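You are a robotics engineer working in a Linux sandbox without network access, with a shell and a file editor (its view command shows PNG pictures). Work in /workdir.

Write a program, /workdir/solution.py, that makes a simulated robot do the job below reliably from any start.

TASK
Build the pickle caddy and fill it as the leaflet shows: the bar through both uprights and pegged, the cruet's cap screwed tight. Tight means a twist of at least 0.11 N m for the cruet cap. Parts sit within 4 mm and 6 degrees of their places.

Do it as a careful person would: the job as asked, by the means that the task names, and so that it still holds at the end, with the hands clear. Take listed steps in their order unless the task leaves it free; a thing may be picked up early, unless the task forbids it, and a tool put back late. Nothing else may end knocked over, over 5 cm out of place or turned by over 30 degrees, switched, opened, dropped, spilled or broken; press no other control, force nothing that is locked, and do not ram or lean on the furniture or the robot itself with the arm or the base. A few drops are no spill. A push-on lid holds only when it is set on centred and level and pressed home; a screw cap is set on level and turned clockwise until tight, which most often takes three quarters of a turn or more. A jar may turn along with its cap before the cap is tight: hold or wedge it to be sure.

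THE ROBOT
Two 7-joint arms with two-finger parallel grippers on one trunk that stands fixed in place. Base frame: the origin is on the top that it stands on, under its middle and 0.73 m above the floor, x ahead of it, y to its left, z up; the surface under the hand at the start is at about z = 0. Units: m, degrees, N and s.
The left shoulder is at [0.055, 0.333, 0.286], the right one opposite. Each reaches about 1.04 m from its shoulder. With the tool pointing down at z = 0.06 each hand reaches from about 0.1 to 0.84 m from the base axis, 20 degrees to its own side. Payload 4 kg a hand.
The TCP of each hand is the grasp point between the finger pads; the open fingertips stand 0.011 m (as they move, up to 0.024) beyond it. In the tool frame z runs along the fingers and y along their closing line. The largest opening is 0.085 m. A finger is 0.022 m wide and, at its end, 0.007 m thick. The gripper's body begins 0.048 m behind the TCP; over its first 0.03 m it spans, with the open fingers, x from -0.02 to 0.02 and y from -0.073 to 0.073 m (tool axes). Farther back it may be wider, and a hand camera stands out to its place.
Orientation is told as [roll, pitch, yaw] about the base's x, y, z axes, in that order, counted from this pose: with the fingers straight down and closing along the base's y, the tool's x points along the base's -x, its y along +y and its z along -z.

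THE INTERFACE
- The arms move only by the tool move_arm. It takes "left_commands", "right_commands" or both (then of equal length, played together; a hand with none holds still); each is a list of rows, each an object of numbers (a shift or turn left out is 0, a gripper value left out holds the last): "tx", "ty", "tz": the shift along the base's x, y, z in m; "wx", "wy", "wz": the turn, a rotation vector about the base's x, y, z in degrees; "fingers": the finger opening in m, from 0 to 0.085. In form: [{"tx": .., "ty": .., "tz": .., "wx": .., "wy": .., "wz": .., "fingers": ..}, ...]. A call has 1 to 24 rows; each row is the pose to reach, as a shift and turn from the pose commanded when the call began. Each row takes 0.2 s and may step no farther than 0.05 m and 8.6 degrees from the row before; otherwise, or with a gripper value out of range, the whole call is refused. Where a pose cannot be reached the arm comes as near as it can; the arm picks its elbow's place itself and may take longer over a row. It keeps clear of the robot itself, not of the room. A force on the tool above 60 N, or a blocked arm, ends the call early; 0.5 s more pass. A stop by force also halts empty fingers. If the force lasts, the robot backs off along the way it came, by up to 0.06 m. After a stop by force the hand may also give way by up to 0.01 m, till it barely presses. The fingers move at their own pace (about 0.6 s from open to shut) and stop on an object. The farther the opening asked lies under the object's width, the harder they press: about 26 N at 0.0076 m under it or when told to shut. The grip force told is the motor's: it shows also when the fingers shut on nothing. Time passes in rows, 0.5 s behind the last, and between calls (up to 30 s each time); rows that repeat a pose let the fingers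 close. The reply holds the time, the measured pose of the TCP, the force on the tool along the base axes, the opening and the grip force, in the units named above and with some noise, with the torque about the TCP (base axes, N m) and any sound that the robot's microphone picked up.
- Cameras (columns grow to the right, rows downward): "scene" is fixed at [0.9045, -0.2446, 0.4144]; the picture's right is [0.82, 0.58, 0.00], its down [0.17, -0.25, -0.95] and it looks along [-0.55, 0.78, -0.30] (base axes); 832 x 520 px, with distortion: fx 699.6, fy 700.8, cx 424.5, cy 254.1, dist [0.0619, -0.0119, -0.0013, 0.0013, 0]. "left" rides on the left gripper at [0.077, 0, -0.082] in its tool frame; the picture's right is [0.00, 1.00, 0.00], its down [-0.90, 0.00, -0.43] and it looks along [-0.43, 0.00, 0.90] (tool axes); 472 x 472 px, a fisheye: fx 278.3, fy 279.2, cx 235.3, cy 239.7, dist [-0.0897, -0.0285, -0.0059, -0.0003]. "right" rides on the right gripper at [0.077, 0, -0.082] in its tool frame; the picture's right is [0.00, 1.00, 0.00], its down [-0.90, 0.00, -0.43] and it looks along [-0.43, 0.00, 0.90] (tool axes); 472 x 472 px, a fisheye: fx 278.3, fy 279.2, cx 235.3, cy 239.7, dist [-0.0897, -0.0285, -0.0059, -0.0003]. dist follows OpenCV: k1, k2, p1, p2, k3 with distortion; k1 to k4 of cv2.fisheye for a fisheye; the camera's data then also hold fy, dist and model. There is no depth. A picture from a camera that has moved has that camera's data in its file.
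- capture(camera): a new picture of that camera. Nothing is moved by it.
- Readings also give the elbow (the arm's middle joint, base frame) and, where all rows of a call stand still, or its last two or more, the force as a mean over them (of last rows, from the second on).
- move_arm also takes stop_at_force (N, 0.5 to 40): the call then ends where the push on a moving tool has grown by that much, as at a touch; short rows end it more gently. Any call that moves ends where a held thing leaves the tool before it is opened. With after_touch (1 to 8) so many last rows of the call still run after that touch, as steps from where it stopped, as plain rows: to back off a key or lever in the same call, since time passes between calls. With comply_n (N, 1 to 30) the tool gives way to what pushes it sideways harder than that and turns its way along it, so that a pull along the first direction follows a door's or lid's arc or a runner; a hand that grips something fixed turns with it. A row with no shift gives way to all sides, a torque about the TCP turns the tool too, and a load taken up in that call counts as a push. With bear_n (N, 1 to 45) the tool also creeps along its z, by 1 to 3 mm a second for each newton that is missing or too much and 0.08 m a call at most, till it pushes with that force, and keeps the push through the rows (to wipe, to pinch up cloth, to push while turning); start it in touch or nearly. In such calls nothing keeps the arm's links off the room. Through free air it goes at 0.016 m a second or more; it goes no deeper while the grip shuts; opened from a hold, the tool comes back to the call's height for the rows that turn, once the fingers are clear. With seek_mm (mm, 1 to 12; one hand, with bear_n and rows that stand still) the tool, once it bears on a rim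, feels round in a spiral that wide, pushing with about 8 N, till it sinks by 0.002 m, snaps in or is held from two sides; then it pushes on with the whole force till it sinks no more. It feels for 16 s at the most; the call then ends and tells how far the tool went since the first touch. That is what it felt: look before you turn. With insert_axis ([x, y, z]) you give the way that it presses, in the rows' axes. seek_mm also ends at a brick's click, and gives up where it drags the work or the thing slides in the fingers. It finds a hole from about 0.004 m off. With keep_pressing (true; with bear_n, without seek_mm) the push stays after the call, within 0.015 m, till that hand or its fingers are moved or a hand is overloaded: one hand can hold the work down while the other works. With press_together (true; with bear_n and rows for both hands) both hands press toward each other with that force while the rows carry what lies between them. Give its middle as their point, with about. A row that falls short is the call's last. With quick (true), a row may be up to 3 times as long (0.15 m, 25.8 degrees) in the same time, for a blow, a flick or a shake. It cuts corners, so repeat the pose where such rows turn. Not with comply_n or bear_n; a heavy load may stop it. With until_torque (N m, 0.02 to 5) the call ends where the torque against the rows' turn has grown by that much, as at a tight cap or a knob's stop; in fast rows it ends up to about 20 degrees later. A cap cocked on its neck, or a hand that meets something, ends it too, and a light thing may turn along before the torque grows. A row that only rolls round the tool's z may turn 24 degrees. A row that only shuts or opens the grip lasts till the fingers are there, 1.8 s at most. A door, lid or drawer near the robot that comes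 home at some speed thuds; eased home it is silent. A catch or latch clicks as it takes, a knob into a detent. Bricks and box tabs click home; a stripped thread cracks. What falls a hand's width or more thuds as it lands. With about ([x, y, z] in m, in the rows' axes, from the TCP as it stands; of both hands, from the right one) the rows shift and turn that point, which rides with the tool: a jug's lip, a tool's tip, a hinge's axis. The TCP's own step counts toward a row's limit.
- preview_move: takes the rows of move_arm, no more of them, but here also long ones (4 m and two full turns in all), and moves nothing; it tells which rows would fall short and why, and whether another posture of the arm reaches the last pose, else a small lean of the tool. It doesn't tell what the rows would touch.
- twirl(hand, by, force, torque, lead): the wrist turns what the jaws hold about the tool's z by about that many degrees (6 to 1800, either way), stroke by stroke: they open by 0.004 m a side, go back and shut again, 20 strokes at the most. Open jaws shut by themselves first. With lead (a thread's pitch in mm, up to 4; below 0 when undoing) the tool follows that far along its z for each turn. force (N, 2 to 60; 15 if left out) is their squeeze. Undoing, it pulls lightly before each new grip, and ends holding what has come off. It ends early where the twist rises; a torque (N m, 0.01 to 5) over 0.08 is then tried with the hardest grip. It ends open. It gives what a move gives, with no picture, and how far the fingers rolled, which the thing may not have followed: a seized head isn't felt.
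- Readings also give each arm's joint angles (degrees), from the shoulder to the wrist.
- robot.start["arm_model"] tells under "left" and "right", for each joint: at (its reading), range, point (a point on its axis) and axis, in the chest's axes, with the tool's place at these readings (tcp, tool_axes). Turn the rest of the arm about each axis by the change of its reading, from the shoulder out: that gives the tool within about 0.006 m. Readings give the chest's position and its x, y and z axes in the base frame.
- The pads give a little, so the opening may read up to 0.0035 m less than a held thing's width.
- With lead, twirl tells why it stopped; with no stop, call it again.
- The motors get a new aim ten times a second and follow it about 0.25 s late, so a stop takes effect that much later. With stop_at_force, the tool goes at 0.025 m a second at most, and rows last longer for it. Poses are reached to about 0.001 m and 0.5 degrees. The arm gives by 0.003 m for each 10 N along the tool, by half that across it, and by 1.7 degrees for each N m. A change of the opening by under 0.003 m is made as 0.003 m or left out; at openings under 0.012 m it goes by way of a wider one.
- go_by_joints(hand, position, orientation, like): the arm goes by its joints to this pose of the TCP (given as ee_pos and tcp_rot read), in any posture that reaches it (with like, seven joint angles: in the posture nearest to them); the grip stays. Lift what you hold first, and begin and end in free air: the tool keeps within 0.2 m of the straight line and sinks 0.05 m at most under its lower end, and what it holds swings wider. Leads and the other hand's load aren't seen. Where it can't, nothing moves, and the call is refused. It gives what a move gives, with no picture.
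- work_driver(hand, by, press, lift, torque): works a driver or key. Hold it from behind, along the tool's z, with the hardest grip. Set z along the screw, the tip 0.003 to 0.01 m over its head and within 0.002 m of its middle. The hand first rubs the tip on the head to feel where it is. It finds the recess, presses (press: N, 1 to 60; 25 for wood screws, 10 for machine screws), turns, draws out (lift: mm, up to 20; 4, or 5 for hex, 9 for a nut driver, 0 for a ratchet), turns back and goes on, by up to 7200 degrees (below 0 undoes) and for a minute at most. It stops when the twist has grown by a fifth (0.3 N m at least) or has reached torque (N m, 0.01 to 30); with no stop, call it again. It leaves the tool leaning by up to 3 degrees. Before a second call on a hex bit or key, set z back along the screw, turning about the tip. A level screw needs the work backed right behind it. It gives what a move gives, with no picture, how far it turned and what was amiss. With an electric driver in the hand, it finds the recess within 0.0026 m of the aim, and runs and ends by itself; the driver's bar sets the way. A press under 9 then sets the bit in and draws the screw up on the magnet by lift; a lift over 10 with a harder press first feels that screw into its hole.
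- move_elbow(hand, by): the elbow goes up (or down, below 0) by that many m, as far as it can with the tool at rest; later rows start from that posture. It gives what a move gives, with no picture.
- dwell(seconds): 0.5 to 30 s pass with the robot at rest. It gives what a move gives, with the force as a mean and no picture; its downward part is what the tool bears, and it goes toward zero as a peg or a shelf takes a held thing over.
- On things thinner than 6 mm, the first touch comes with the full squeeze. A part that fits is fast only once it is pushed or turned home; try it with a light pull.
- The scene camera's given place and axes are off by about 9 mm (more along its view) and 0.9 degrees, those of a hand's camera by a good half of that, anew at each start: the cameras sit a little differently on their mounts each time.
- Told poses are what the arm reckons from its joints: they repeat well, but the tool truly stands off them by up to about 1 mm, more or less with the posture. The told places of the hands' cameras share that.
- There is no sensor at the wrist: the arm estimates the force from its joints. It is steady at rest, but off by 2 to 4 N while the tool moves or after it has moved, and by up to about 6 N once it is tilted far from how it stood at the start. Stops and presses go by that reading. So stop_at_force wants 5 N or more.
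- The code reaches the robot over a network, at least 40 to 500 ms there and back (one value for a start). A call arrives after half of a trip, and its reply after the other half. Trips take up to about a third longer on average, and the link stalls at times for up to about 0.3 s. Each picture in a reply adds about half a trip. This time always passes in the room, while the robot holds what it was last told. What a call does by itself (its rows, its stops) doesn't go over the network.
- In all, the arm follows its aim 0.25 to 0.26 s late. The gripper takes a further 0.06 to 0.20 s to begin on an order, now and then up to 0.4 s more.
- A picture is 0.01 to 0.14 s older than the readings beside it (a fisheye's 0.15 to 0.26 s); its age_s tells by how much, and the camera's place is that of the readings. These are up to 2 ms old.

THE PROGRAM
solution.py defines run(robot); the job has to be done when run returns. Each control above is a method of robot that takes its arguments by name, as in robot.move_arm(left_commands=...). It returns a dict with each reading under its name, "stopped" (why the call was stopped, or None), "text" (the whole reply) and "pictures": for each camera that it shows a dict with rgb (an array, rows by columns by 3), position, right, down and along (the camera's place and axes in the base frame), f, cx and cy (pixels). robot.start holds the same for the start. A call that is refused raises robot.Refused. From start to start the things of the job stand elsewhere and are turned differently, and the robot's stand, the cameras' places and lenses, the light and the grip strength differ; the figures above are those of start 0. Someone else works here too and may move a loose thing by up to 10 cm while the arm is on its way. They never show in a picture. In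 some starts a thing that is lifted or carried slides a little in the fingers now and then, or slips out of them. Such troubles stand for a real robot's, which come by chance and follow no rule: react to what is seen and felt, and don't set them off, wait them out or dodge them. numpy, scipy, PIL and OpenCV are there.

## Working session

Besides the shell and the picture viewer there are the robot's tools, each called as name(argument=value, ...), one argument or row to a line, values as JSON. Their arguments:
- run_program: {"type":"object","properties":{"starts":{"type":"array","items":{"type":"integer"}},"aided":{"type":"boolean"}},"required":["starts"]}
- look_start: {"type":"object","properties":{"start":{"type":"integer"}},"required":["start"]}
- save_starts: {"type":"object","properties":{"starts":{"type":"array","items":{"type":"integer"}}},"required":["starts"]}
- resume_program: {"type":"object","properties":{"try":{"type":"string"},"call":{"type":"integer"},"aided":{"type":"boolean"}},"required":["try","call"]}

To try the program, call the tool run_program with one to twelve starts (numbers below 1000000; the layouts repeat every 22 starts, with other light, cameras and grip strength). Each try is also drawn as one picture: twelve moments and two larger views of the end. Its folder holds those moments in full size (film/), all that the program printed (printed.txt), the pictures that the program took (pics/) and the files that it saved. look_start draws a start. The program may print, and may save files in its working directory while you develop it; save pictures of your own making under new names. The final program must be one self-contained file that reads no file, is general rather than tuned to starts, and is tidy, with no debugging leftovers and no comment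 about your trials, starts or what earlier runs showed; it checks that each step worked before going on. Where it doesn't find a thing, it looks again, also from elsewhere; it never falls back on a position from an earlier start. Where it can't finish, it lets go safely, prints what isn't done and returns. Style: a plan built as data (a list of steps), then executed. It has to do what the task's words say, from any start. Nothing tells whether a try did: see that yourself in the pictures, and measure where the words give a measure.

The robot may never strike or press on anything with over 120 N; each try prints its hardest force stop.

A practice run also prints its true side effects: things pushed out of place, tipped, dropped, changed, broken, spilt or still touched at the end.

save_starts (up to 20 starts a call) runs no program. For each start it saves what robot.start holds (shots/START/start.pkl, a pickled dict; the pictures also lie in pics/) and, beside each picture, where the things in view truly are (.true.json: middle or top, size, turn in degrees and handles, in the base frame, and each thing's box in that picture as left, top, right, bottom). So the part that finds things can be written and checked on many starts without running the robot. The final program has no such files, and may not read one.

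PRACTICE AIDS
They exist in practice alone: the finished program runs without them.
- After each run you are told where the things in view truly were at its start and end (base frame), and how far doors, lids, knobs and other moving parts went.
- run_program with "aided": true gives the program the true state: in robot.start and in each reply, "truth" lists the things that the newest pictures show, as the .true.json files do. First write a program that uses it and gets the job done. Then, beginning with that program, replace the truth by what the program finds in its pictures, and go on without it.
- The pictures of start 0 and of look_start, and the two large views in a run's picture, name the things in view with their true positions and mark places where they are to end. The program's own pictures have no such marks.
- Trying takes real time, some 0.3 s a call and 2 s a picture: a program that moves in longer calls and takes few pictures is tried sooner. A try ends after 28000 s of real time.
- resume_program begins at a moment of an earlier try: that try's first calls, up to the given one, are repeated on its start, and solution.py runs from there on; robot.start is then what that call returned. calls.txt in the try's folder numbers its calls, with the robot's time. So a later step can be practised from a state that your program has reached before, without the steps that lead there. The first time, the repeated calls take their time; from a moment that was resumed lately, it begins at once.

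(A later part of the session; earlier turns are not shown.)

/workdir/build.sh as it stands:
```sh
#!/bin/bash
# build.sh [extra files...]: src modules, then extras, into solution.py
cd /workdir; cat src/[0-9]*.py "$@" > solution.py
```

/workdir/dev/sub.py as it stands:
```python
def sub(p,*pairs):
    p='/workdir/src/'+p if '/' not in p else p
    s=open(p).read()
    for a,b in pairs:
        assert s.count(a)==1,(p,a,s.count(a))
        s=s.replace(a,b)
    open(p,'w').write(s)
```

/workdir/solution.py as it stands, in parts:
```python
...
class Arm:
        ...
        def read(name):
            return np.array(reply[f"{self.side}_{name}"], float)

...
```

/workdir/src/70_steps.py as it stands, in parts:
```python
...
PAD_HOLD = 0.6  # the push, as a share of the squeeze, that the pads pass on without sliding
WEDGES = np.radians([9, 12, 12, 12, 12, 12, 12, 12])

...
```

```bash
cd /workdir/dev; python3 - <<'E'
from sub import sub
sub('70_steps.py',("WEDGES = np.radians([9, 12, 12, 12, 12, 12, 12, 12])","WEDGES = np.radians([8, 8, 8, 8, 12, 12, 12, 12])"))
E
cd ..; ./build.sh; wc solution.py; cat src/10_geometry.py src/20_parts.py
```

```text
  2342  14158 113228 solution.py
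"""Builds the pickle caddy with the left arm and fills it as its leaflet shows.

The parts are found by fitting their known shapes to pictures of the hand camera. The job is
the list PLAN at the end of this file; each step is planned, carried out and checked in turn.
Lengths are in metres and angles in radians, but for tables that say otherwise.
"""
import functools
import itertools
from dataclasses import dataclass, field, replace

import cv2
import numpy as np
from scipy.spatial.transform import Rotation

MM = 0.001
DEG = np.pi / 180
X, Y, Z = np.eye(3)


class Trouble(Exception):
    """An attempt at a step did not work out."""


# ---------------------------------------------------------------- geometry

def norm(v):
    return np.sqrt(np.einsum("...i,...i", v, v))


def unit(v):
    v = np.asarray(v, float)
    return v / np.maximum(norm(v)[..., None], 1e-12)


def turn(vector):
    return Rotation.from_rotvec(vector).as_matrix()


def turn_vector(rotation):
    return Rotation.from_matrix(rotation).as_rotvec()


def swing(a, b):
    """The smallest rotation that takes direction a to direction b."""
    axis = np.cross(a, b)
    if norm(axis) < 1e-9:
        axis = np.cross(a, X if abs(a[0]) < 0.9 else Y)
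    return turn(unit(axis) * angle_between(a, b))


def angle_between(a, b):
    return np.arctan2(norm(np.cross(a, b)), np.dot(a, b))


def wrap(angle):
    return (angle + np.pi) % (2 * np.pi) - np.pi


def frame(position=(0, 0, 0), rotation=None):
    pose = np.eye(4)
    pose[:3, 3] = position
    if rotation is not None:
        pose[:3, :3] = rotation
    return pose


def inverse(pose):
    return frame(-pose[:3, 3] @ pose[:3, :3], pose[:3, :3].T)


def carry(pose, points):
    """Points given in the pose's axes, told in the outer axes."""
    return points @ pose[:3, :3].T + pose[:3, 3]


def local(pose, points):
    """Points given in the outer axes, told in the pose's axes."""
    return (points - pose[:3, 3]) @ pose[:3, :3]


def shifted(pose, shift):
    return frame(pose[:3, 3] + shift, pose[:3, :3])


def turned(pose, rotation, about):
    return frame(about + rotation @ (pose[:3, 3] - about), rotation @ pose[:3, :3])


def heading(direction):
    return np.arctan2(direction[1], direction[0])


def level(angle):
    return np.array([np.cos(angle), np.sin(angle), 0.0])


def tilt_of(pose):
    return angle_between(pose[:3, 2], Z)


def spread(low, high, step):
    """Evenly spaced middles of the pieces into which low..high is cut."""
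    count = max(1, int(np.ceil((high - low) / step)))
    return low + (np.arange(count) + 0.5) * (high - low) / count


# ---------------------------------------------------------------- solids

class Solid:
    """A shape with a bounding box (low, high), a signed distance, skin points and edges."""
    low = high = skin = None
    round = False

    @property
    def middle(self):
        return (self.low + self.high) / 2

    @property
    def radius(self):
        return norm(self.high - self.low) / 2

    def cuts(self, starts, directions, near, far, depth=0.15 * MM):
        """Which rays pass through the solid between the distances near and far."""
        slopes = np.where(np.abs(directions) < 1e-9, 1e-9, directions)
        a, b = (self.low + depth - starts) / slopes, (self.high - depth - starts) / slopes
        enter = np.maximum(np.minimum(a, b).max(axis=1), near)
        leave = np.minimum(np.maximum(a, b).min(axis=1), far)
        hit = leave > enter
        if hit.any():
            steps = enter[hit, None] + (leave - enter)[hit, None] * spread(0, 1, 1 / 24)
            points = starts[hit, None] + steps[..., None] * directions[hit, None]
            hit[hit] = self.distance(points).min(axis=1) < -depth
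        return hit


class Lathe(Solid):
    """A solid of revolution about z; its profile (radius, height in mm) runs from foot to top."""
    round = True
    CELL, BORDER = 0.25 * MM, 10 * MM

    def __init__(self, profile):
        self.profile = np.array(profile, float) * MM
        radius, height = self.profile.max(axis=0)
        self.low, self.high = np.array([-radius, -radius, 0]), np.array([radius, radius, height])
        runs = np.diff(self.profile, axis=0)
        self.normals = unit(np.c_[runs[:, 1], -runs[:, 0]])
        self.table = self._distance_table(radius, height)
        rings = [a + t * run for a, run in zip(self.profile, runs)
                 for t in np.r_[0, spread(0, 1, 5 * MM / norm(run))]]
        self.skin = np.vstack([self._ring(r, z, 5 * MM)[0] for r, z in rings])

    def _distance_table(self, radius, height):
        r, z = np.meshgrid(np.arange(0, radius + self.BORDER, self.CELL),
                           np.arange(-self.BORDER, height + self.BORDER, self.CELL), indexing="ij")
        grid = np.stack([r, z], axis=-1)
        nearest, inside = np.full(r.shape, np.inf), np.zeros(r.shape, bool)
        for a, b in zip(self.profile, self.profile[1:]):
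            t = np.clip((grid - a) @ (b - a) / ((b - a) @ (b - a)), 0, 1)
            nearest = np.minimum(nearest, norm(grid - a - t[..., None] * (b - a)))
            if a[1] != b[1]:
                crossing = a[0] + (z - a[1]) * (b[0] - a[0]) / (b[1] - a[1])
                inside ^= ((a[1] > z) != (b[1] > z)) & (r < crossing)
        return np.where(inside, -nearest, nearest)

    @staticmethod
    def _ring(r, z, step):
        angles = spread(0, 2 * np.pi, min(step / max(r, MM), 30 * DEG))
        outward = np.c_[np.cos(angles), np.sin(angles), 0 * angles]
        return r * outward + z * Z, outward

    def distance(self, points):
        r = np.hypot(points[..., 0], points[..., 1]) / self.CELL
        z = (points[..., 2] + self.BORDER) / self.CELL
        i, j = np.minimum(r, self.table.shape[0] - 1), np.clip(z, 0, self.table.shape[1] - 1)
        beyond = np.hypot(r - i, z - j) * self.CELL
        near = self.table[np.rint(i).astype(int), np.rint(j).astype(int)]
        return np.where(beyond > 0, np.maximum(near + 0.7 * beyond, beyond + self.BORDER * 0.9), near)

    def edges(self, eye, step):
        """Points and tangents of the rims and outlines that face the eye."""
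        points, tangents = [], []
        for (r, z), before, after in zip(self.profile[1:-1], self.normals, self.normals[1:]):
            if before[0] * after[1] - before[1] * after[0] <= 0:
                continue
            ring, outward = self._ring(r, z, step)
            sight = np.c_[np.sum((eye - ring) * outward, axis=1), eye[2] - ring[:, 2]]
            first, second = sight @ before > 0, sight @ after > 0
            keep = (first | second) if before @ after < 0.6 else (first != second)
            points.append(ring[keep])
            tangents.append(np.cross(Z, outward[keep]))
        for a, b, (out, up) in zip(self.profile, self.profile[1:], self.normals):
            grazing = (a[0] - up * (eye[2] - a[1]) / max(out, 1e-6)) / max(norm(eye[:2]), 1e-6)
            if out < 0.1 or abs(grazing) >= 1:
                continue
            along = a + spread(0, 1, step / norm(b - a))[:, None] * (b - a)
            for side in (-1, 1):
                outward = level(heading(eye) + side * np.arccos(grazing))
                points.append(along[:, :1] * outward + along[:, 1:] * Z)
                tangents.append(np.tile(unit((b - a)[0] * outward + (b - a)[1] * Z), (len(along), 1)))
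        return np.vstack(points), np.vstack(tangents)


def box_distance(points, low, high):
    gap = np.maximum(low - points, points - high)
    return np.sqrt(np.square(np.maximum(gap, 0)).sum(axis=-1)) + np.minimum(gap.max(axis=-1), 0)


class Blocks(Solid):
    """Boxes (x0, x1, y0, y1, z0, z1) less box holes and upright bores (x, y, r, floor), in mm."""

    def __init__(self, boxes, holes=(), bores=(), outlined=True):
        self.boxes = [np.reshape(b, (3, 2)).T * MM for b in boxes]
        self.holes = [np.reshape(b, (3, 2)).T * MM for b in holes]
        self.bores = np.reshape(bores, (-1, 4)) * MM
        self.low = np.min([b[0] for b in self.boxes], axis=0)
        self.high = np.max([b[1] for b in self.boxes], axis=0)
        if outlined:
            self.lines = self._outer_edges()
            self.skin = self._skin()

    def distance(self, points):
        d = np.min([box_distance(points, *b) for b in self.boxes], axis=0)
        for hole in self.holes:
            d = np.maximum(d, -box_distance(points, *hole))
        for x, y, r, floor in self.bores:
            wall = r - np.hypot(points[..., 0] - x, points[..., 1] - y)
            d = np.maximum(d, np.minimum(wall, points[..., 2] - floor))
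        return d

    def _outer_edges(self):
        points, tangents = [], []
        holes = [np.clip(hole, self.low, self.high) for hole in self.holes]
        for box, axis, i, j in itertools.product(self.boxes + holes, range(3), (0, 1), (0, 1)):
            u, v = (axis + 1) % 3, (axis + 2) % 3
            line = np.zeros((len(spread(*box[:, axis], MM)), 3))
            line[:, axis], line[:, u], line[:, v] = spread(*box[:, axis], MM), box[i, u], box[j, v]
            filled = sum(self.distance(line + 0.2 * MM * (a * np.eye(3)[u] + b * np.eye(3)[v])) < 0
                         for a in (-1, 1) for b in (-1, 1))
            points.append(line[filled == 1])
            tangents.append(np.tile(np.eye(3)[axis], (len(points[-1]), 1)))
        for x, y, r, _ in self.bores:
            ring, outward = Lathe._ring(r, self.high[2], MM)
            points.append(ring + (x, y, 0))
            tangents.append(np.cross(Z, outward))
        return np.vstack(points), np.vstack(tangents)

    def _skin(self):
        step = max(4 * MM, self.radius / 14)
        points = [self.lines[0][::int(step / MM)]]
        for box, axis, side in itertools.product(self.boxes, range(3), (0, 1)):
            ticks = [box[side:side + 1, k] if k == axis else spread(*box[:, k], step) for k in range(3)]
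            face = np.array(list(itertools.product(*ticks)))
            points.append(face[np.abs(self.distance(face)) < 1e-6])
        return np.vstack(points)

    def edges(self, eye, step):
        every = max(1, int(round(step / MM)))
        return self.lines[0][every // 2::every], self.lines[1][every // 2::every]


# ---------------------------------------------------------------- the parts (sizes in mm)

BOARD_TOP = 12 * MM
WELLS = {"cruet": (-36, 36, 23.7, 6), "shaker": (36, 36, 17.7, 6),
         "white crock": (-36, -35, 28.7, 6), "blue crock": (36, -35, 28.7, 6)}
SLOT_X, PEG_X, WINDOW_Z = 88, 100, 124.5

BASE = Blocks([(-105, 105, -75, 75, 0, 24)],
              [(x - 5.3, x + 5.3, -18.3, 18.3, 6, 30) for x in (-SLOT_X, SLOT_X)], list(WELLS.values()))
UPRIGHT = Blocks([(-5, 5, -28, 28, 18, 146), (-5, 5, -18, 18, 0, 18)],
                 [(-9, 9, -8.5, 8.5, WINDOW_Z - 8.5, WINDOW_Z + 8.5)])
PEG = Blocks([(-3.5, 3.5, -12, 12, 22, 52), (-3.5, 3.5, -3.5, 3.5, 0, 22)])
BAR = Blocks([(-122, 122, -8, 8, -8, 8), (-125, 125, -6.3, 6.3, -6.3, 6.3)],
             [(x - 4.1, x + 4.1, -4.1, 4.1, -12, 12) for x in (-PEG_X, PEG_X)])
UNDER_BAR = Blocks([(-125, 125, -8, 8, -140, 0)])
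CROCK = Lathe([(0, 0), (28, 0), (28, 52), (24.5, 52), (24.5, 30), (0, 30)])
LID = Lathe([(0, 0), (24.5, 0), (24.5, 6), (28, 7.3), (28, 8.5), (14, 12), (7.8, 12), (7.8, 22), (6.2, 26), (0, 26)])
CRUET = Lathe([(0, 0), (23, 0), (23, 50), (14, 60), (10.6, 60), (10.6, 74), (8, 74), (8, 73), (0, 73)])
CAP = Lathe([(0, 12), (12, 12), (12, 0), (16, 0), (16, 14), (14, 17), (9, 19), (3.5, 20), (2.5, 28), (0, 28)])
SHAKER = Lathe([(0, 0), (17, 0), (17, 49.5), (17.3, 49.5), (17.3, 52.5), (17, 52.5), (17, 78), (13, 78),
                (13, 80), (0, 80)])
TABLE = Blocks([(-3000, 0, -1500, 1500, -30, 0)], outlined=False)
BOARD = Blocks([(-150, 150, -360, 360, 0, 12)])
LEAFLET = Blocks([(-328, 0, -210, 210, -2, 0)])
LEAFLET_SLOPE = 54 * DEG
LEAFLET_STAND = Blocks([(-328, 0, -210, 210, -190, 0)])
COLUMN = Lathe([(0, 0), (50, 0), (50, 330), (0, 330)])
RACKS = {UPRIGHT: Blocks([(-11, 11, -24, 24, 0, 16)], [(-5.5, 5.5, -18.5, 18.5, -9, 30)]),
         PEG: Blocks([(-9, 9, -9, 9, 0, 18)], [(-4, 4, -4, 4, -9, 30)])}

# Spots whose paint tells which way round a part lies: the point, the way it faces, and the paint.
MARKS = {SHAKER: [((x, y, z), facing, paint) for x, y in ((9, 0), (-9, 0), (0, 9), (0, -9), (0, 0))
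                  for z, facing, paint in ((80, Z, "red"), (0, -Z, "yellow dark"))],
         BAR: [(x * X + 8 * facing, facing, paint) for x in (-PEG_X, PEG_X)
               for facing, paint in ((Z, "dark"), (-Z, "dark"), (Y, "teak"), (-Y, "teak"))]}


@dataclass(eq=False)
class Thing:
    """Something in the room, with the pose at which it is believed to be."""
    name: str
    solid: Solid
    paint: str = None
    pose: np.ndarray = None

    @property
    def centre(self):
        return carry(self.pose, self.solid.middle)

    @property
    def skin(self):
        return carry(self.pose, self.solid.skin)

    def distance(self, points):
        return self.solid.distance(local(self.pose, points))

    def at(self, pose):
        return Thing(self.name, self.solid, self.paint, pose)


PARTS = {"base": (BASE, "wood"), "upright 1": (UPRIGHT, "wood"), "upright 2": (UPRIGHT, "wood"),
         "bar": (BAR, "teak"), "shaker": (SHAKER, "yellow red"), "cruet": (CRUET, "brown"),
         "blue crock": (CROCK, "blue red"), "blue lid": (LID, "blue"),
         "white crock": (CROCK, "cream white"), "white lid": (LID, "white"),
         "peg 1": (PEG, "red"), "peg 2": (PEG, "red"), "cap": (CAP, "red")}


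# ---------------------------------------------------------------- the hand (tool axes, mm)

CAMERA_PLACE = np.array([77, 0, -82]) * MM


def fingertip(opening):
    """How far the fingertips stand beyond the TCP."""
    return np.sqrt((57 * MM) ** 2 - (opening / 2 - 4.9 * MM) ** 2) - 32.3 * MM


def hand_boxes(opening):
    """The hand as boxes: first the two pads and the two fingers, then links, body, cameras and wrist."""
    half, tip = opening / 2 / MM, fingertip(opening) / MM
    knuckle_y, knuckle_z = np.interp(half, (0, 25, 42.5), (63, 69, 69)), np.interp(half, (0, 42.5), (-63, -92))
    one_side = [(-11, 11, half, half + 7, tip - 38, tip), (-11, 11, half + 7, half + 13, tip - 38, tip - 5),
                (-15, 15, half + 1, half + 20, tip - 45, tip - 36), (-15, 15, half + 1, half + 33, tip - 54, tip - 42)]
    for t in (0.17, 0.5, 0.83):
        z = tip - 50 + t * (knuckle_z - tip + 50)
        outer = half + 33 + min(1, t + 0.17) * (knuckle_y - half - 33)
        inner = max(0, half + 1 - (t + 0.17) * half * 1.1)
        one_side.append((-19, 19, inner, max(outer, half + 33), z - 9, z + 9))
    both = [b for x0, x1, y0, y1, z0, z1 in one_side for b in ((x0, x1, y0, y1, z0, z1), (x0, x1, -y1, -y0, z0, z1))]
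    return both + [(-17, 17, -30, 30, -100, -48), (-36, 36, -38, 38, -165, -98), (-56, -30, -20, 20, -122, -82),
                   (62, 98, -14, 14, -118, -82), (35, 76, -46, 46, -168, -130), (-44, 44, -44, 44, -250, -165),
                   (-60, 60, -60, 60, -370, -250)]
```

```bash
cd /workdir; cat src/60_work.py
```

```text
# ---------------------------------------------------------------- looking, taking and leaving

WORK_AREA = np.array([[0.03, 0.06], [0.68, 1.24]])
SURVEY = [frame((x, y, z), tool_axes(yaw * DEG, lean * DEG * X)) for x, y, z, yaw, lean in (
    (0.30, 0.85, 0.28, -10, 0), (0.33, 0.62, 0.28, -20, 0), (0.33, 0.40, 0.28, -90, 0),
    (0.34, 0.22, 0.28, -110, 0), (0.37, 0.40, 0.28, -180, 0), (0.36, 0.64, 0.28, -180, 0),
    (0.34, 0.86, 0.28, -180, 0), (0.28, 0.95, 0.26, -260, 15))]
SEARCH_ORDER = ("upright 1", "upright 2", "bar", "shaker", "cruet", "blue lid", "blue crock", "white crock",
                "white lid", "cap", "peg 1", "peg 2")
GLIMPSED, SEEN, WELL_SEEN = 0.2, 0.42, 0.62
HELPER_PARKED = frame((0.40, 0.22, 0.33), tool_axes(0))
HELPER_POSTURE = [18, 7, 0, 95, 0, 78, 162]
CRAMPED, HELPER_REACH = 0.135, 0.79


def overlooks(point):
    """Tool poses from which the camera looks down on the point from three sides."""
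    turns = [tool_axes(heading(point - SHOULDER) - np.pi + roll * DEG) for roll in (-110, -5, 100)]
    return [frame(point - 0.05 * axes[:, 0] + 0.22 * Z, axes) for axes in turns]


class Worker(Hand):
    """The left hand with its camera, what it knows of the room, and the right hand as its helper."""

    def __init__(self, robot):
        super().__init__(robot, "left")
        self.robot, self.mount, self.helper = robot, Mount(), Hand(robot, "right")
        self.things = {"table": Thing("table", TABLE, pose=frame(2 * X)),
                       "column": Thing("column", COLUMN, pose=frame(SHOULDER * (1, 1, 0))),
                       "right column": Thing("column", COLUMN, pose=frame(SHOULDER * (1, -1, 0)))}
        self.strays, self.failed_takes = set(), []

    @property
    def base(self):
        return self.things["base"]

    def note_seat(self, thing):
        """Remembers where the thing sits on the base, so that it moves along with the base."""
        self.seats[thing.name] = inverse(self.base.pose) @ thing.pose

    def note_rack(self, thing):
        """Remembers the rack that the thing stands in, if it does."""
        if thing.solid in RACKS and tilt_of(thing.pose) < 10 * DEG and thing.pose[2, 3] < BOARD_TOP + 3 * MM:
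            place = frame((*thing.pose[:2, 3], BOARD_TOP), turn(heading(thing.pose[:3, 0]) * Z))
            self.things[f"rack of {thing.name}"] = Thing("rack", RACKS[thing.solid], pose=place)

    # ---- looking

    def look(self):
        """Takes a picture, and notes which loose parts it does not show where they were."""
        self.arm.rest()
        self.follow()
        picture = self.robot.capture(camera="left")["pictures"]["left"]
        view = View(picture, self.arm.pose, self.arm.opening, self.mount)
        loose = [thing for thing in self.others(self.load) if thing.name in set(SEARCH_ORDER) - set(self.seats)]
        self.strays.update(thing.name for thing in loose if missing(thing, view, self.others(thing)))
        return view

    def look_from(self, tools):
        views = []
        for tool in tools:
            self.travel(tool)
            views.append(self.look())
        return views

    def look_at(self, thing):
        return self.look_from(viewpoints(thing, self.others(thing), self.arm.opening, self.arm.pose))

    def area(self, around=None, reach=140 * MM):
        """The part of the table that is worth searching, all of it or about a point."""
        area = np.minimum(WORK_AREA, (self.things["table"].pose[0, 3], np.inf))
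        return area if around is None else np.clip(around[:2] + [[-reach], [reach]], *area)

    def find(self, thing, views, enough, count=3):
        """Searches the table for the thing and keeps its pose if it fits well enough."""
        results = search(thing, views, self.others(thing), self.area(), count)
        if not results or results[0][0] < enough:
            return False
        thing.pose = results[0][1]
        self.things[thing.name] = thing
        return True

    def learn_mount(self, base, views):
        """Fits the base and the camera's mount together, from several first guesses at the mount."""
        def trial(x, y):
            seen, self.mount.offset = base.at(base.pose), frame((x * MM, y * MM, 0))
            score = fit(seen, views, at_rest(seen), (), (14, 10, 7, 5, 3, 2, 2), self.mount)
            return score, seen.pose, self.mount.offset

        _, base.pose, self.mount.offset = best(trial(x, y) for x in (0, -8, 8) for y in (0, -8, 8))

    def survey(self):
        """Looks over the table, learns how the camera sits, and finds the board and the parts."""
        self.helper.move(HELPER_PARKED)
        self.arm.set_opening(WIDE_OPEN)
        views = self.look_from(SURVEY)
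        board, base = Thing("board", BOARD, "black"), Thing("base", *PARTS["base"])
        if not all(self.find(thing, views, 0.05, 1) for thing in (board, base)):
            raise Trouble("the board and the base are not to be seen")
        close = self.look_from(overlooks(base.centre))
        self.learn_mount(base, close)
        base.pose = match(base, close, [board])[1]
        views += close
        board.pose = match(board, views, [base])[1]
        self.things["table"].pose = frame(table_edge(views, board) * X)
        self.things["leaflet"] = Thing("leaflet", LEAFLET_STAND, pose=leaflet_pose(views, board))
        for name in SEARCH_ORDER:
            self.find(Thing(name, *PARTS[name]), views, GLIMPSED)
        for solid in RACKS:  # of two like parts, each goes to the end of the base that is nearer to it
            twins = [thing for thing in self.things.values() if thing.solid is solid]
            poses = sorted((twin.pose for twin in twins), key=lambda pose: local(base.pose, pose[:3, 3])[0])
            for twin, pose in zip(twins, poses):
                twin.pose = pose
                self.note_rack(twin)
        fit(base, views, at_rest(base), self.others(base), (4, 3, 2, 2), self.mount)

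    def locate(self, thing, views):
        """Fits the thing in close views: where it was believed to be, or else nearby."""
        def likelier(plain, odd):
            """An odd pose has to differ from a plain one, and to fit much better."""
            skin = thing.solid.skin
            apart = norm(carry(aligned(thing.at(plain[1]), odd[1]), skin) - carry(plain[1], skin)).max()
            return odd if apart > 2.5 * MM and odd[0] > max(plain[0] + 0.15, SEEN) else plain

        def distance(pose):
            return norm(thing.at(pose).centre - thing.centre)

        others, loose = self.others(thing), thing.at(thing.pose)
        loose_score = fit(loose, views, Belief(thing.pose, (4, 4, 4), (6, 6, 6)), others)
        loose_score -= 0.25 * wrong_marks(loose, views, others)
        score, pose = likelier(match(thing, views, others), (loose_score, loose.pose))
        if score < WELL_SEEN:
            results = [(score, pose)] + search(thing, views, others, self.area(thing.centre), 2, True)
            if norm(thing.centre - self.base.centre) < 0.25:
                results += search_base(thing, views, others, self.base)
            score, pose = max(results, key=lambda found: found[0] - 0.7 * distance(found[1]))
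        if score < WELL_SEEN:
            score, pose = likelier((score, pose), tumbled(thing.at(pose), views, others))
        if score >= GLIMPSED:
            thing.pose = pose
        return score

    def likely_poses(self, thing):
        """Where to look for the thing: where it is believed to be, then where a search of the whole table points."""
        if thing.pose is not None:
            yield thing.pose
        self.travel(SURVEY[0], WIDE_OPEN)
        views, others = self.look_from(SURVEY), self.others(thing)
        results = search(thing, views, others, self.area(), 5)
        if thing.solid is PEG and "bar" in self.seats:
            results.append(search_bar(thing, views, others, self.things["bar"]))
        yield from (pose for score, pose in sorted(results, key=lambda result: -result[0])[:3] if score >= GLIMPSED)

    def inspect(self, name):
        """Finds a part from close by; gives the views."""
        thing = self.things.get(name) or Thing(name, *PARTS[name])
        for pose in self.likely_poses(thing):
            thing.pose, self.things[name] = pose, thing
            for _ in range(2):
                believed, views = thing.centre, self.look_at(thing)
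                if views and self.locate(thing, views) >= SEEN and norm(thing.centre - believed) < 40 * MM:
                    self.strays.discard(name)
                    return views
        raise Trouble(f"the {name} is not to be seen")

    def find_strays(self):
        """Looks for the parts that have left their places, so that the hand keeps clear of them."""
        for name in sorted(self.strays - set(self.seats)):
            thing = self.things[name]
            views = self.look_at(thing)
            if views:
                self.locate(thing, views)
        self.strays.clear()

    def see_base(self, views):
        """Fits the base anew, and with it all that has been put into it; tells whether it was seen."""
        base, others = self.base, self.others(self.base)

        def trial(shift, yaw):
            thing = base.at(shifted(turned(base.pose, turn(yaw * DEG * Z), base.centre), shift))
            return fit(thing, views, at_rest(thing), others, (7, 4, 2.5, 2)), thing.pose

        score, pose = trial(0, 0)
        if score < 0.72:
            nearby = [trial(8 * MM * level(way), yaw) for way in spread(0, 2 * np.pi, 61 * DEG) for yaw in (-3, 3)]
            nearby += [trial(way * along * MM * base.pose[:3, 0], 0) for along in range(8, 48, 7) for way in (-1, 1)]
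            score, pose = best([(score, pose)] + nearby)
        if score >= 0.45:
            self.move_base(pose)
        return score >= 0.45

    def move_base(self, pose):
        self.base.pose = pose
        for name, seat in self.seats.items():
            if self.things[name] is not self.load:
                self.things[name].pose = pose @ seat

    def find_base(self):
        """Rises and looks down on the base, searching round about if it has gone; gives the views."""
        base = self.base
        self.move(shifted(self.arm.pose, max(0.24 - self.arm.pose[2, 3], 0) * Z), 25 * MM)
        views = self.look_from(overlooks(base.centre))
        if not self.see_base(views):
            others = [other for other in self.others(base) if other.name not in self.seats]
            for _, pose in search(base, views, others, self.area(base.centre, 250 * MM), 1):
                self.move_base(aligned(base, pose))
            if not self.see_base(views):
                raise Trouble("the base is not to be seen")
        return views

    def look_at_base(self):
        """A view that shows the base: from where the hand is, or else from above."""
        view = self.look()
        return view if self.see_base([view]) else self.find_base()[-1]

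    def see_load(self, view):
        """Fits the load in the fingers; tells whether it was seen there. If not, it is taken to hang far down."""
        load, others, closing = self.load, self.others(self.load), view.tool[:3, 1]
        taken, across = view.tool @ self.as_taken, unit(np.cross(closing, Z))
        pinch = carry(taken, np.multiply(self.grip.point, MM))
        axes = np.column_stack([across, closing, np.cross(across, closing)])

        def trial(slide, swung):
            thing = load.at(shifted(turned(taken, turn(swung * DEG * closing), pinch), -slide * MM * Z))
            swings = swung or (slide and load.solid is BAR)
            shifts, turns = (0.03, 1, 3) if slide else (1, 1, 0.03), (0.03, 3 if swings else 0.03, 0.1)
            belief = Belief(thing.pose, shifts, turns, axes, pinch)
            return fit(thing, [view], belief, others, (5, 3, 2, 2)) - 0.1 * bool(slide) - 0.2 * bool(swung), thing.pose

        results = [trial(0, 0)]
        if best(results)[0] < 0.6:
            results += [trial(slide, 0) for slide in (3, 7, 11, 15, 19, 24)]
        if best(results)[0] < 0.35:
            results += [trial(slide, swung) for slide in (0, 4, 10) for swung in (-6, 6, -14, 14)]
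        score, pose = best(results)
        seen = score > 0.25 or load.solid.round
        load.pose = pose if seen else shifted(taken, -35 * MM * Z)
        self.in_hand = inverse(view.tool) @ load.pose
        return seen

    def check_load(self, view):
        if not self.see_load(view):
            raise Trouble(f"the {self.load.name} hangs askew in the fingers")

    # ---- taking and leaving

    def take(self, thing, hold, views):
        """Grips the thing as the hold says, after a last look from just above it."""
        on_thing, others, seen = inverse(thing.pose) @ hold.take, self.others(thing), thing.at(thing.pose)
        self.failed_takes.append(hold.take)
        self.travel(backed(hold.take, APPROACH), hold.grip.opening)
        view = self.look()
        score = fit(seen, [view], at_rest(thing), others)
        if score < 0.25 or norm(np.cross(seen.centre - thing.centre, unit(view.eye - thing.centre))) > 3 * MM:
            self.failed_takes.pop()
            raise Trouble(f"the {thing.name} is no longer where it was")
        fit(thing, views + [view], at_rest(thing), others, (3, 2, 2))
        self.note_rack(thing)
        self.come_down(thing, thing.pose @ on_thing)
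        self.close_on(thing, hold.grip)
        self.failed_takes.pop()

    def free_spots(self, thing, reach):
        """Spots on the board, within that reach of the right shoulder, with room for the thing; the handiest first."""
        board, half_width, offers = self.things["board"], min(thing.solid.high[:2].max(), 40 * MM), []
        others = [other for other in self.others(thing) if other.solid not in (BOARD, TABLE)]
        for x, y in itertools.product(spread(-0.12, 0.11, 20 * MM), spread(-0.33, 0.33, 20 * MM)):
            spot = carry(board.pose, np.array([x, y, BOARD_TOP]))
            room = gaps(spot + np.outer((15, 50, 100), Z) * MM, others, 0.1).min() - half_width
            cost = strain(frame(spot + 50 * MM * Z, tool_axes(heading(spot - SHOULDER) - np.pi)))
            if room > 15 * MM and cost < np.inf and norm(spot[:2] - SHOULDER[:2] * (1, -1)) < reach:
                offers.append((2 * cost - 30 * min(room, 60 * MM) + 2 * norm(spot - thing.centre), spot))
        spots, (count, spacing) = [], (16, 35 * MM) if thing.solid is UPRIGHT else (5, 70 * MM)
        for _, spot in sorted(offers, key=lambda offer: offer[0]):
            if len(spots) < count and all(norm(spot - other) > spacing for other in spots):
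                spots.append(spot)
        return spots

    def better_rests(self, thing, reach=np.inf):
        """Poses on the board from which the thing is easier to take, the best kind first."""
        solid, spots = thing.solid, self.free_spots(thing, reach)
        if solid.round:
            leaning = [[turn(tilt * DEG * level(way * DEG)) for way in range(45, 360, 90)] for tilt in (25, 38, 45)]
            lying = [swing(Z, level(way * DEG)) for way in (-135, -90, 180, -45, 135, 0)]
            kinds = [[np.eye(3)], *leaning, lying] if solid in (LID, CAP) else [[np.eye(3)], lying]
        else:
            face = thing.pose[:3, 2 if solid is BAR else 0]
            flat = swing(face, np.copysign(1, face[2]) * Z) @ thing.pose[:3, :3]
            kinds = [[turn(yaw * Z) @ flat for yaw in np.radians([90, -90, 180, 0, 45, -45, 135, -135])]]
        board = self.things["board"]
        others = [other for other in self.others(thing) if other.solid not in (BOARD, TABLE)]
        for rotations, spot in itertools.product(kinds, spots):
            for pose in settled(solid, np.array(rotations), spot, [board]):
                if gaps(carry(pose, solid.skin), others).min() > 12 * MM:
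                    yield pose

    def put_down(self, goal):
        self.see_load(self.look())
        super().put_down(goal)

    def get_help(self, thing, shallower=0.0):
        """Has the right hand bring the thing into the open, with grips so much (mm) shallower; tells if it could."""
        helper = self.helper
        helper.things = {name: other.at(mirrored(other.pose)) for name, other in self.things.items()}
        twin = helper.things[thing.name]
        goals = map(mirrored, self.better_rests(thing, HELPER_REACH))
        grips = [replace(grip, depth=grip.depth - shallower) for grip in GRIPS[thing.solid]]
        hold = find_hold(twin, goals, helper.others(twin), grips, self.failed_takes)
        if not hold:
            return False
        self.travel(SURVEY[0])
        helper.arm.take_posture(HELPER_PARKED, HELPER_POSTURE)
        self.failed_takes.append(hold.take)
        del helper.things["column"]  # it cannot be passed over, and the robot keeps the hand off it anyway
        try:
            helper.travel(backed(hold.take, APPROACH), hold.grip.opening)
            helper.arm.raise_elbow()
            helper.come_down(twin, hold.take)
            helper.close_on(twin, hold.grip)
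            helper.carry_to(shifted(hold.leave, 25 * MM * Z))
            helper.put_down(hold.goal)
            self.failed_takes.pop()
        finally:
            helper.withdraw()
            helper.travel(HELPER_PARKED)
            thing.pose = mirrored(twin.pose)
        return True

    def drag(self, thing):
        """Bears on the thing with the shut fingers and drags it into the open; tells if it could."""
        found = find_drag(thing, self.others(thing))
        if not found:
            return False
        tool, shift = found
        self.travel(backed(tool, APPROACH), SHUT)
        self.come_down(thing, backed(tool, 8 * MM))
        self.move(shifted(tool, -4 * MM * Z), 2 * MM, stop_at_force=TOUCH)
        self.press(TOUCH, [self.arm.pose] * 2 + line(self.arm.pose, shifted(self.arm.pose, shift), 2.5 * MM))
        self.move(backed(self.arm.pose, APPROACH), 15 * MM)
        thing.pose = shifted(thing.pose, shift)
        return True

    def set_right(self, thing, views, leads_on):
        """Takes a thing that lies awkwardly and sets it down in a pose that leads on, or at least in another."""
        def differs(pose):
            shift, angle = thing.at(pose).centre - thing.centre, angle_between(pose[:3, 2], thing.pose[:3, 2])
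            return norm(shift) > 60 * MM or angle > 60 * DEG

        cramped = norm((thing.centre - SHOULDER)[:2]) < CRAMPED
        if cramped and len(self.failed_takes) < 2 and self.get_help(thing):
            return
        rests = list(self.better_rests(thing))
        goals = itertools.chain(filter(leads_on, rests), filter(differs, rests))
        hold = find_hold(thing, goals, self.others(thing), GRIPS[thing.solid], self.failed_takes)
        if hold:
            self.take(thing, hold, views)
            self.carry_to(shifted(hold.leave, 25 * MM * Z))
            self.put_down(hold.goal)
        elif not (self.get_help(thing) or self.get_help(thing, 2.5) or self.drag(thing)):
            raise Trouble(f"the {thing.name} cannot be reached")

    def fetch(self, thing, views, goal, above):
        """Brings the part to that height above the goal. A round part is first stood up."""
        grips = GRIPS[thing.solid]

        def leads_on(pose):
            if thing.solid in (LID, CAP) or (thing.solid.round and tilt_of(pose) < DEG):
                return True
            target = frame((*thing.at(pose).centre[:2], BOARD_TOP)) if thing.solid.round else goal
            return find_hold(thing.at(pose), [target], self.others(thing), grips)

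        for _ in range(4):
            hold, others = None, self.others(thing)
            if not thing.solid.round:
                hold = find_hold(thing, [goal], others, grips, self.failed_takes)
            elif tilt_of(thing.pose) < 2 * DEG:
                hold = find_hold(thing, [goal], others, grips[:1], self.failed_takes, 0 if thing.solid is CAP else 20)
            if hold:
                self.take(thing, hold, views)
                self.carry_to(shifted(hold.leave, above * Z))
                return
            self.set_right(thing, views, leads_on)
            views = self.inspect(thing.name)
        raise Trouble(f"the {thing.name} could not be set right")
```

```bash
cd /workdir; ./build.sh; cp -r src src_042; cp solution.py dev/solution_042.py; awk 'length>120' solution.py | wc -l; grep -n "truth\|open(\|pickle\b" solution.py | head; python3 -c "import ast;ast.parse(open('solution.py').read())"
```

```text
0
1:"""Builds the pickle caddy with the left arm and fills it as its leaflet shows.
1171:    def in_the_open(tool):
1182:    first, last = in_the_open(start), in_the_open(goal)
```

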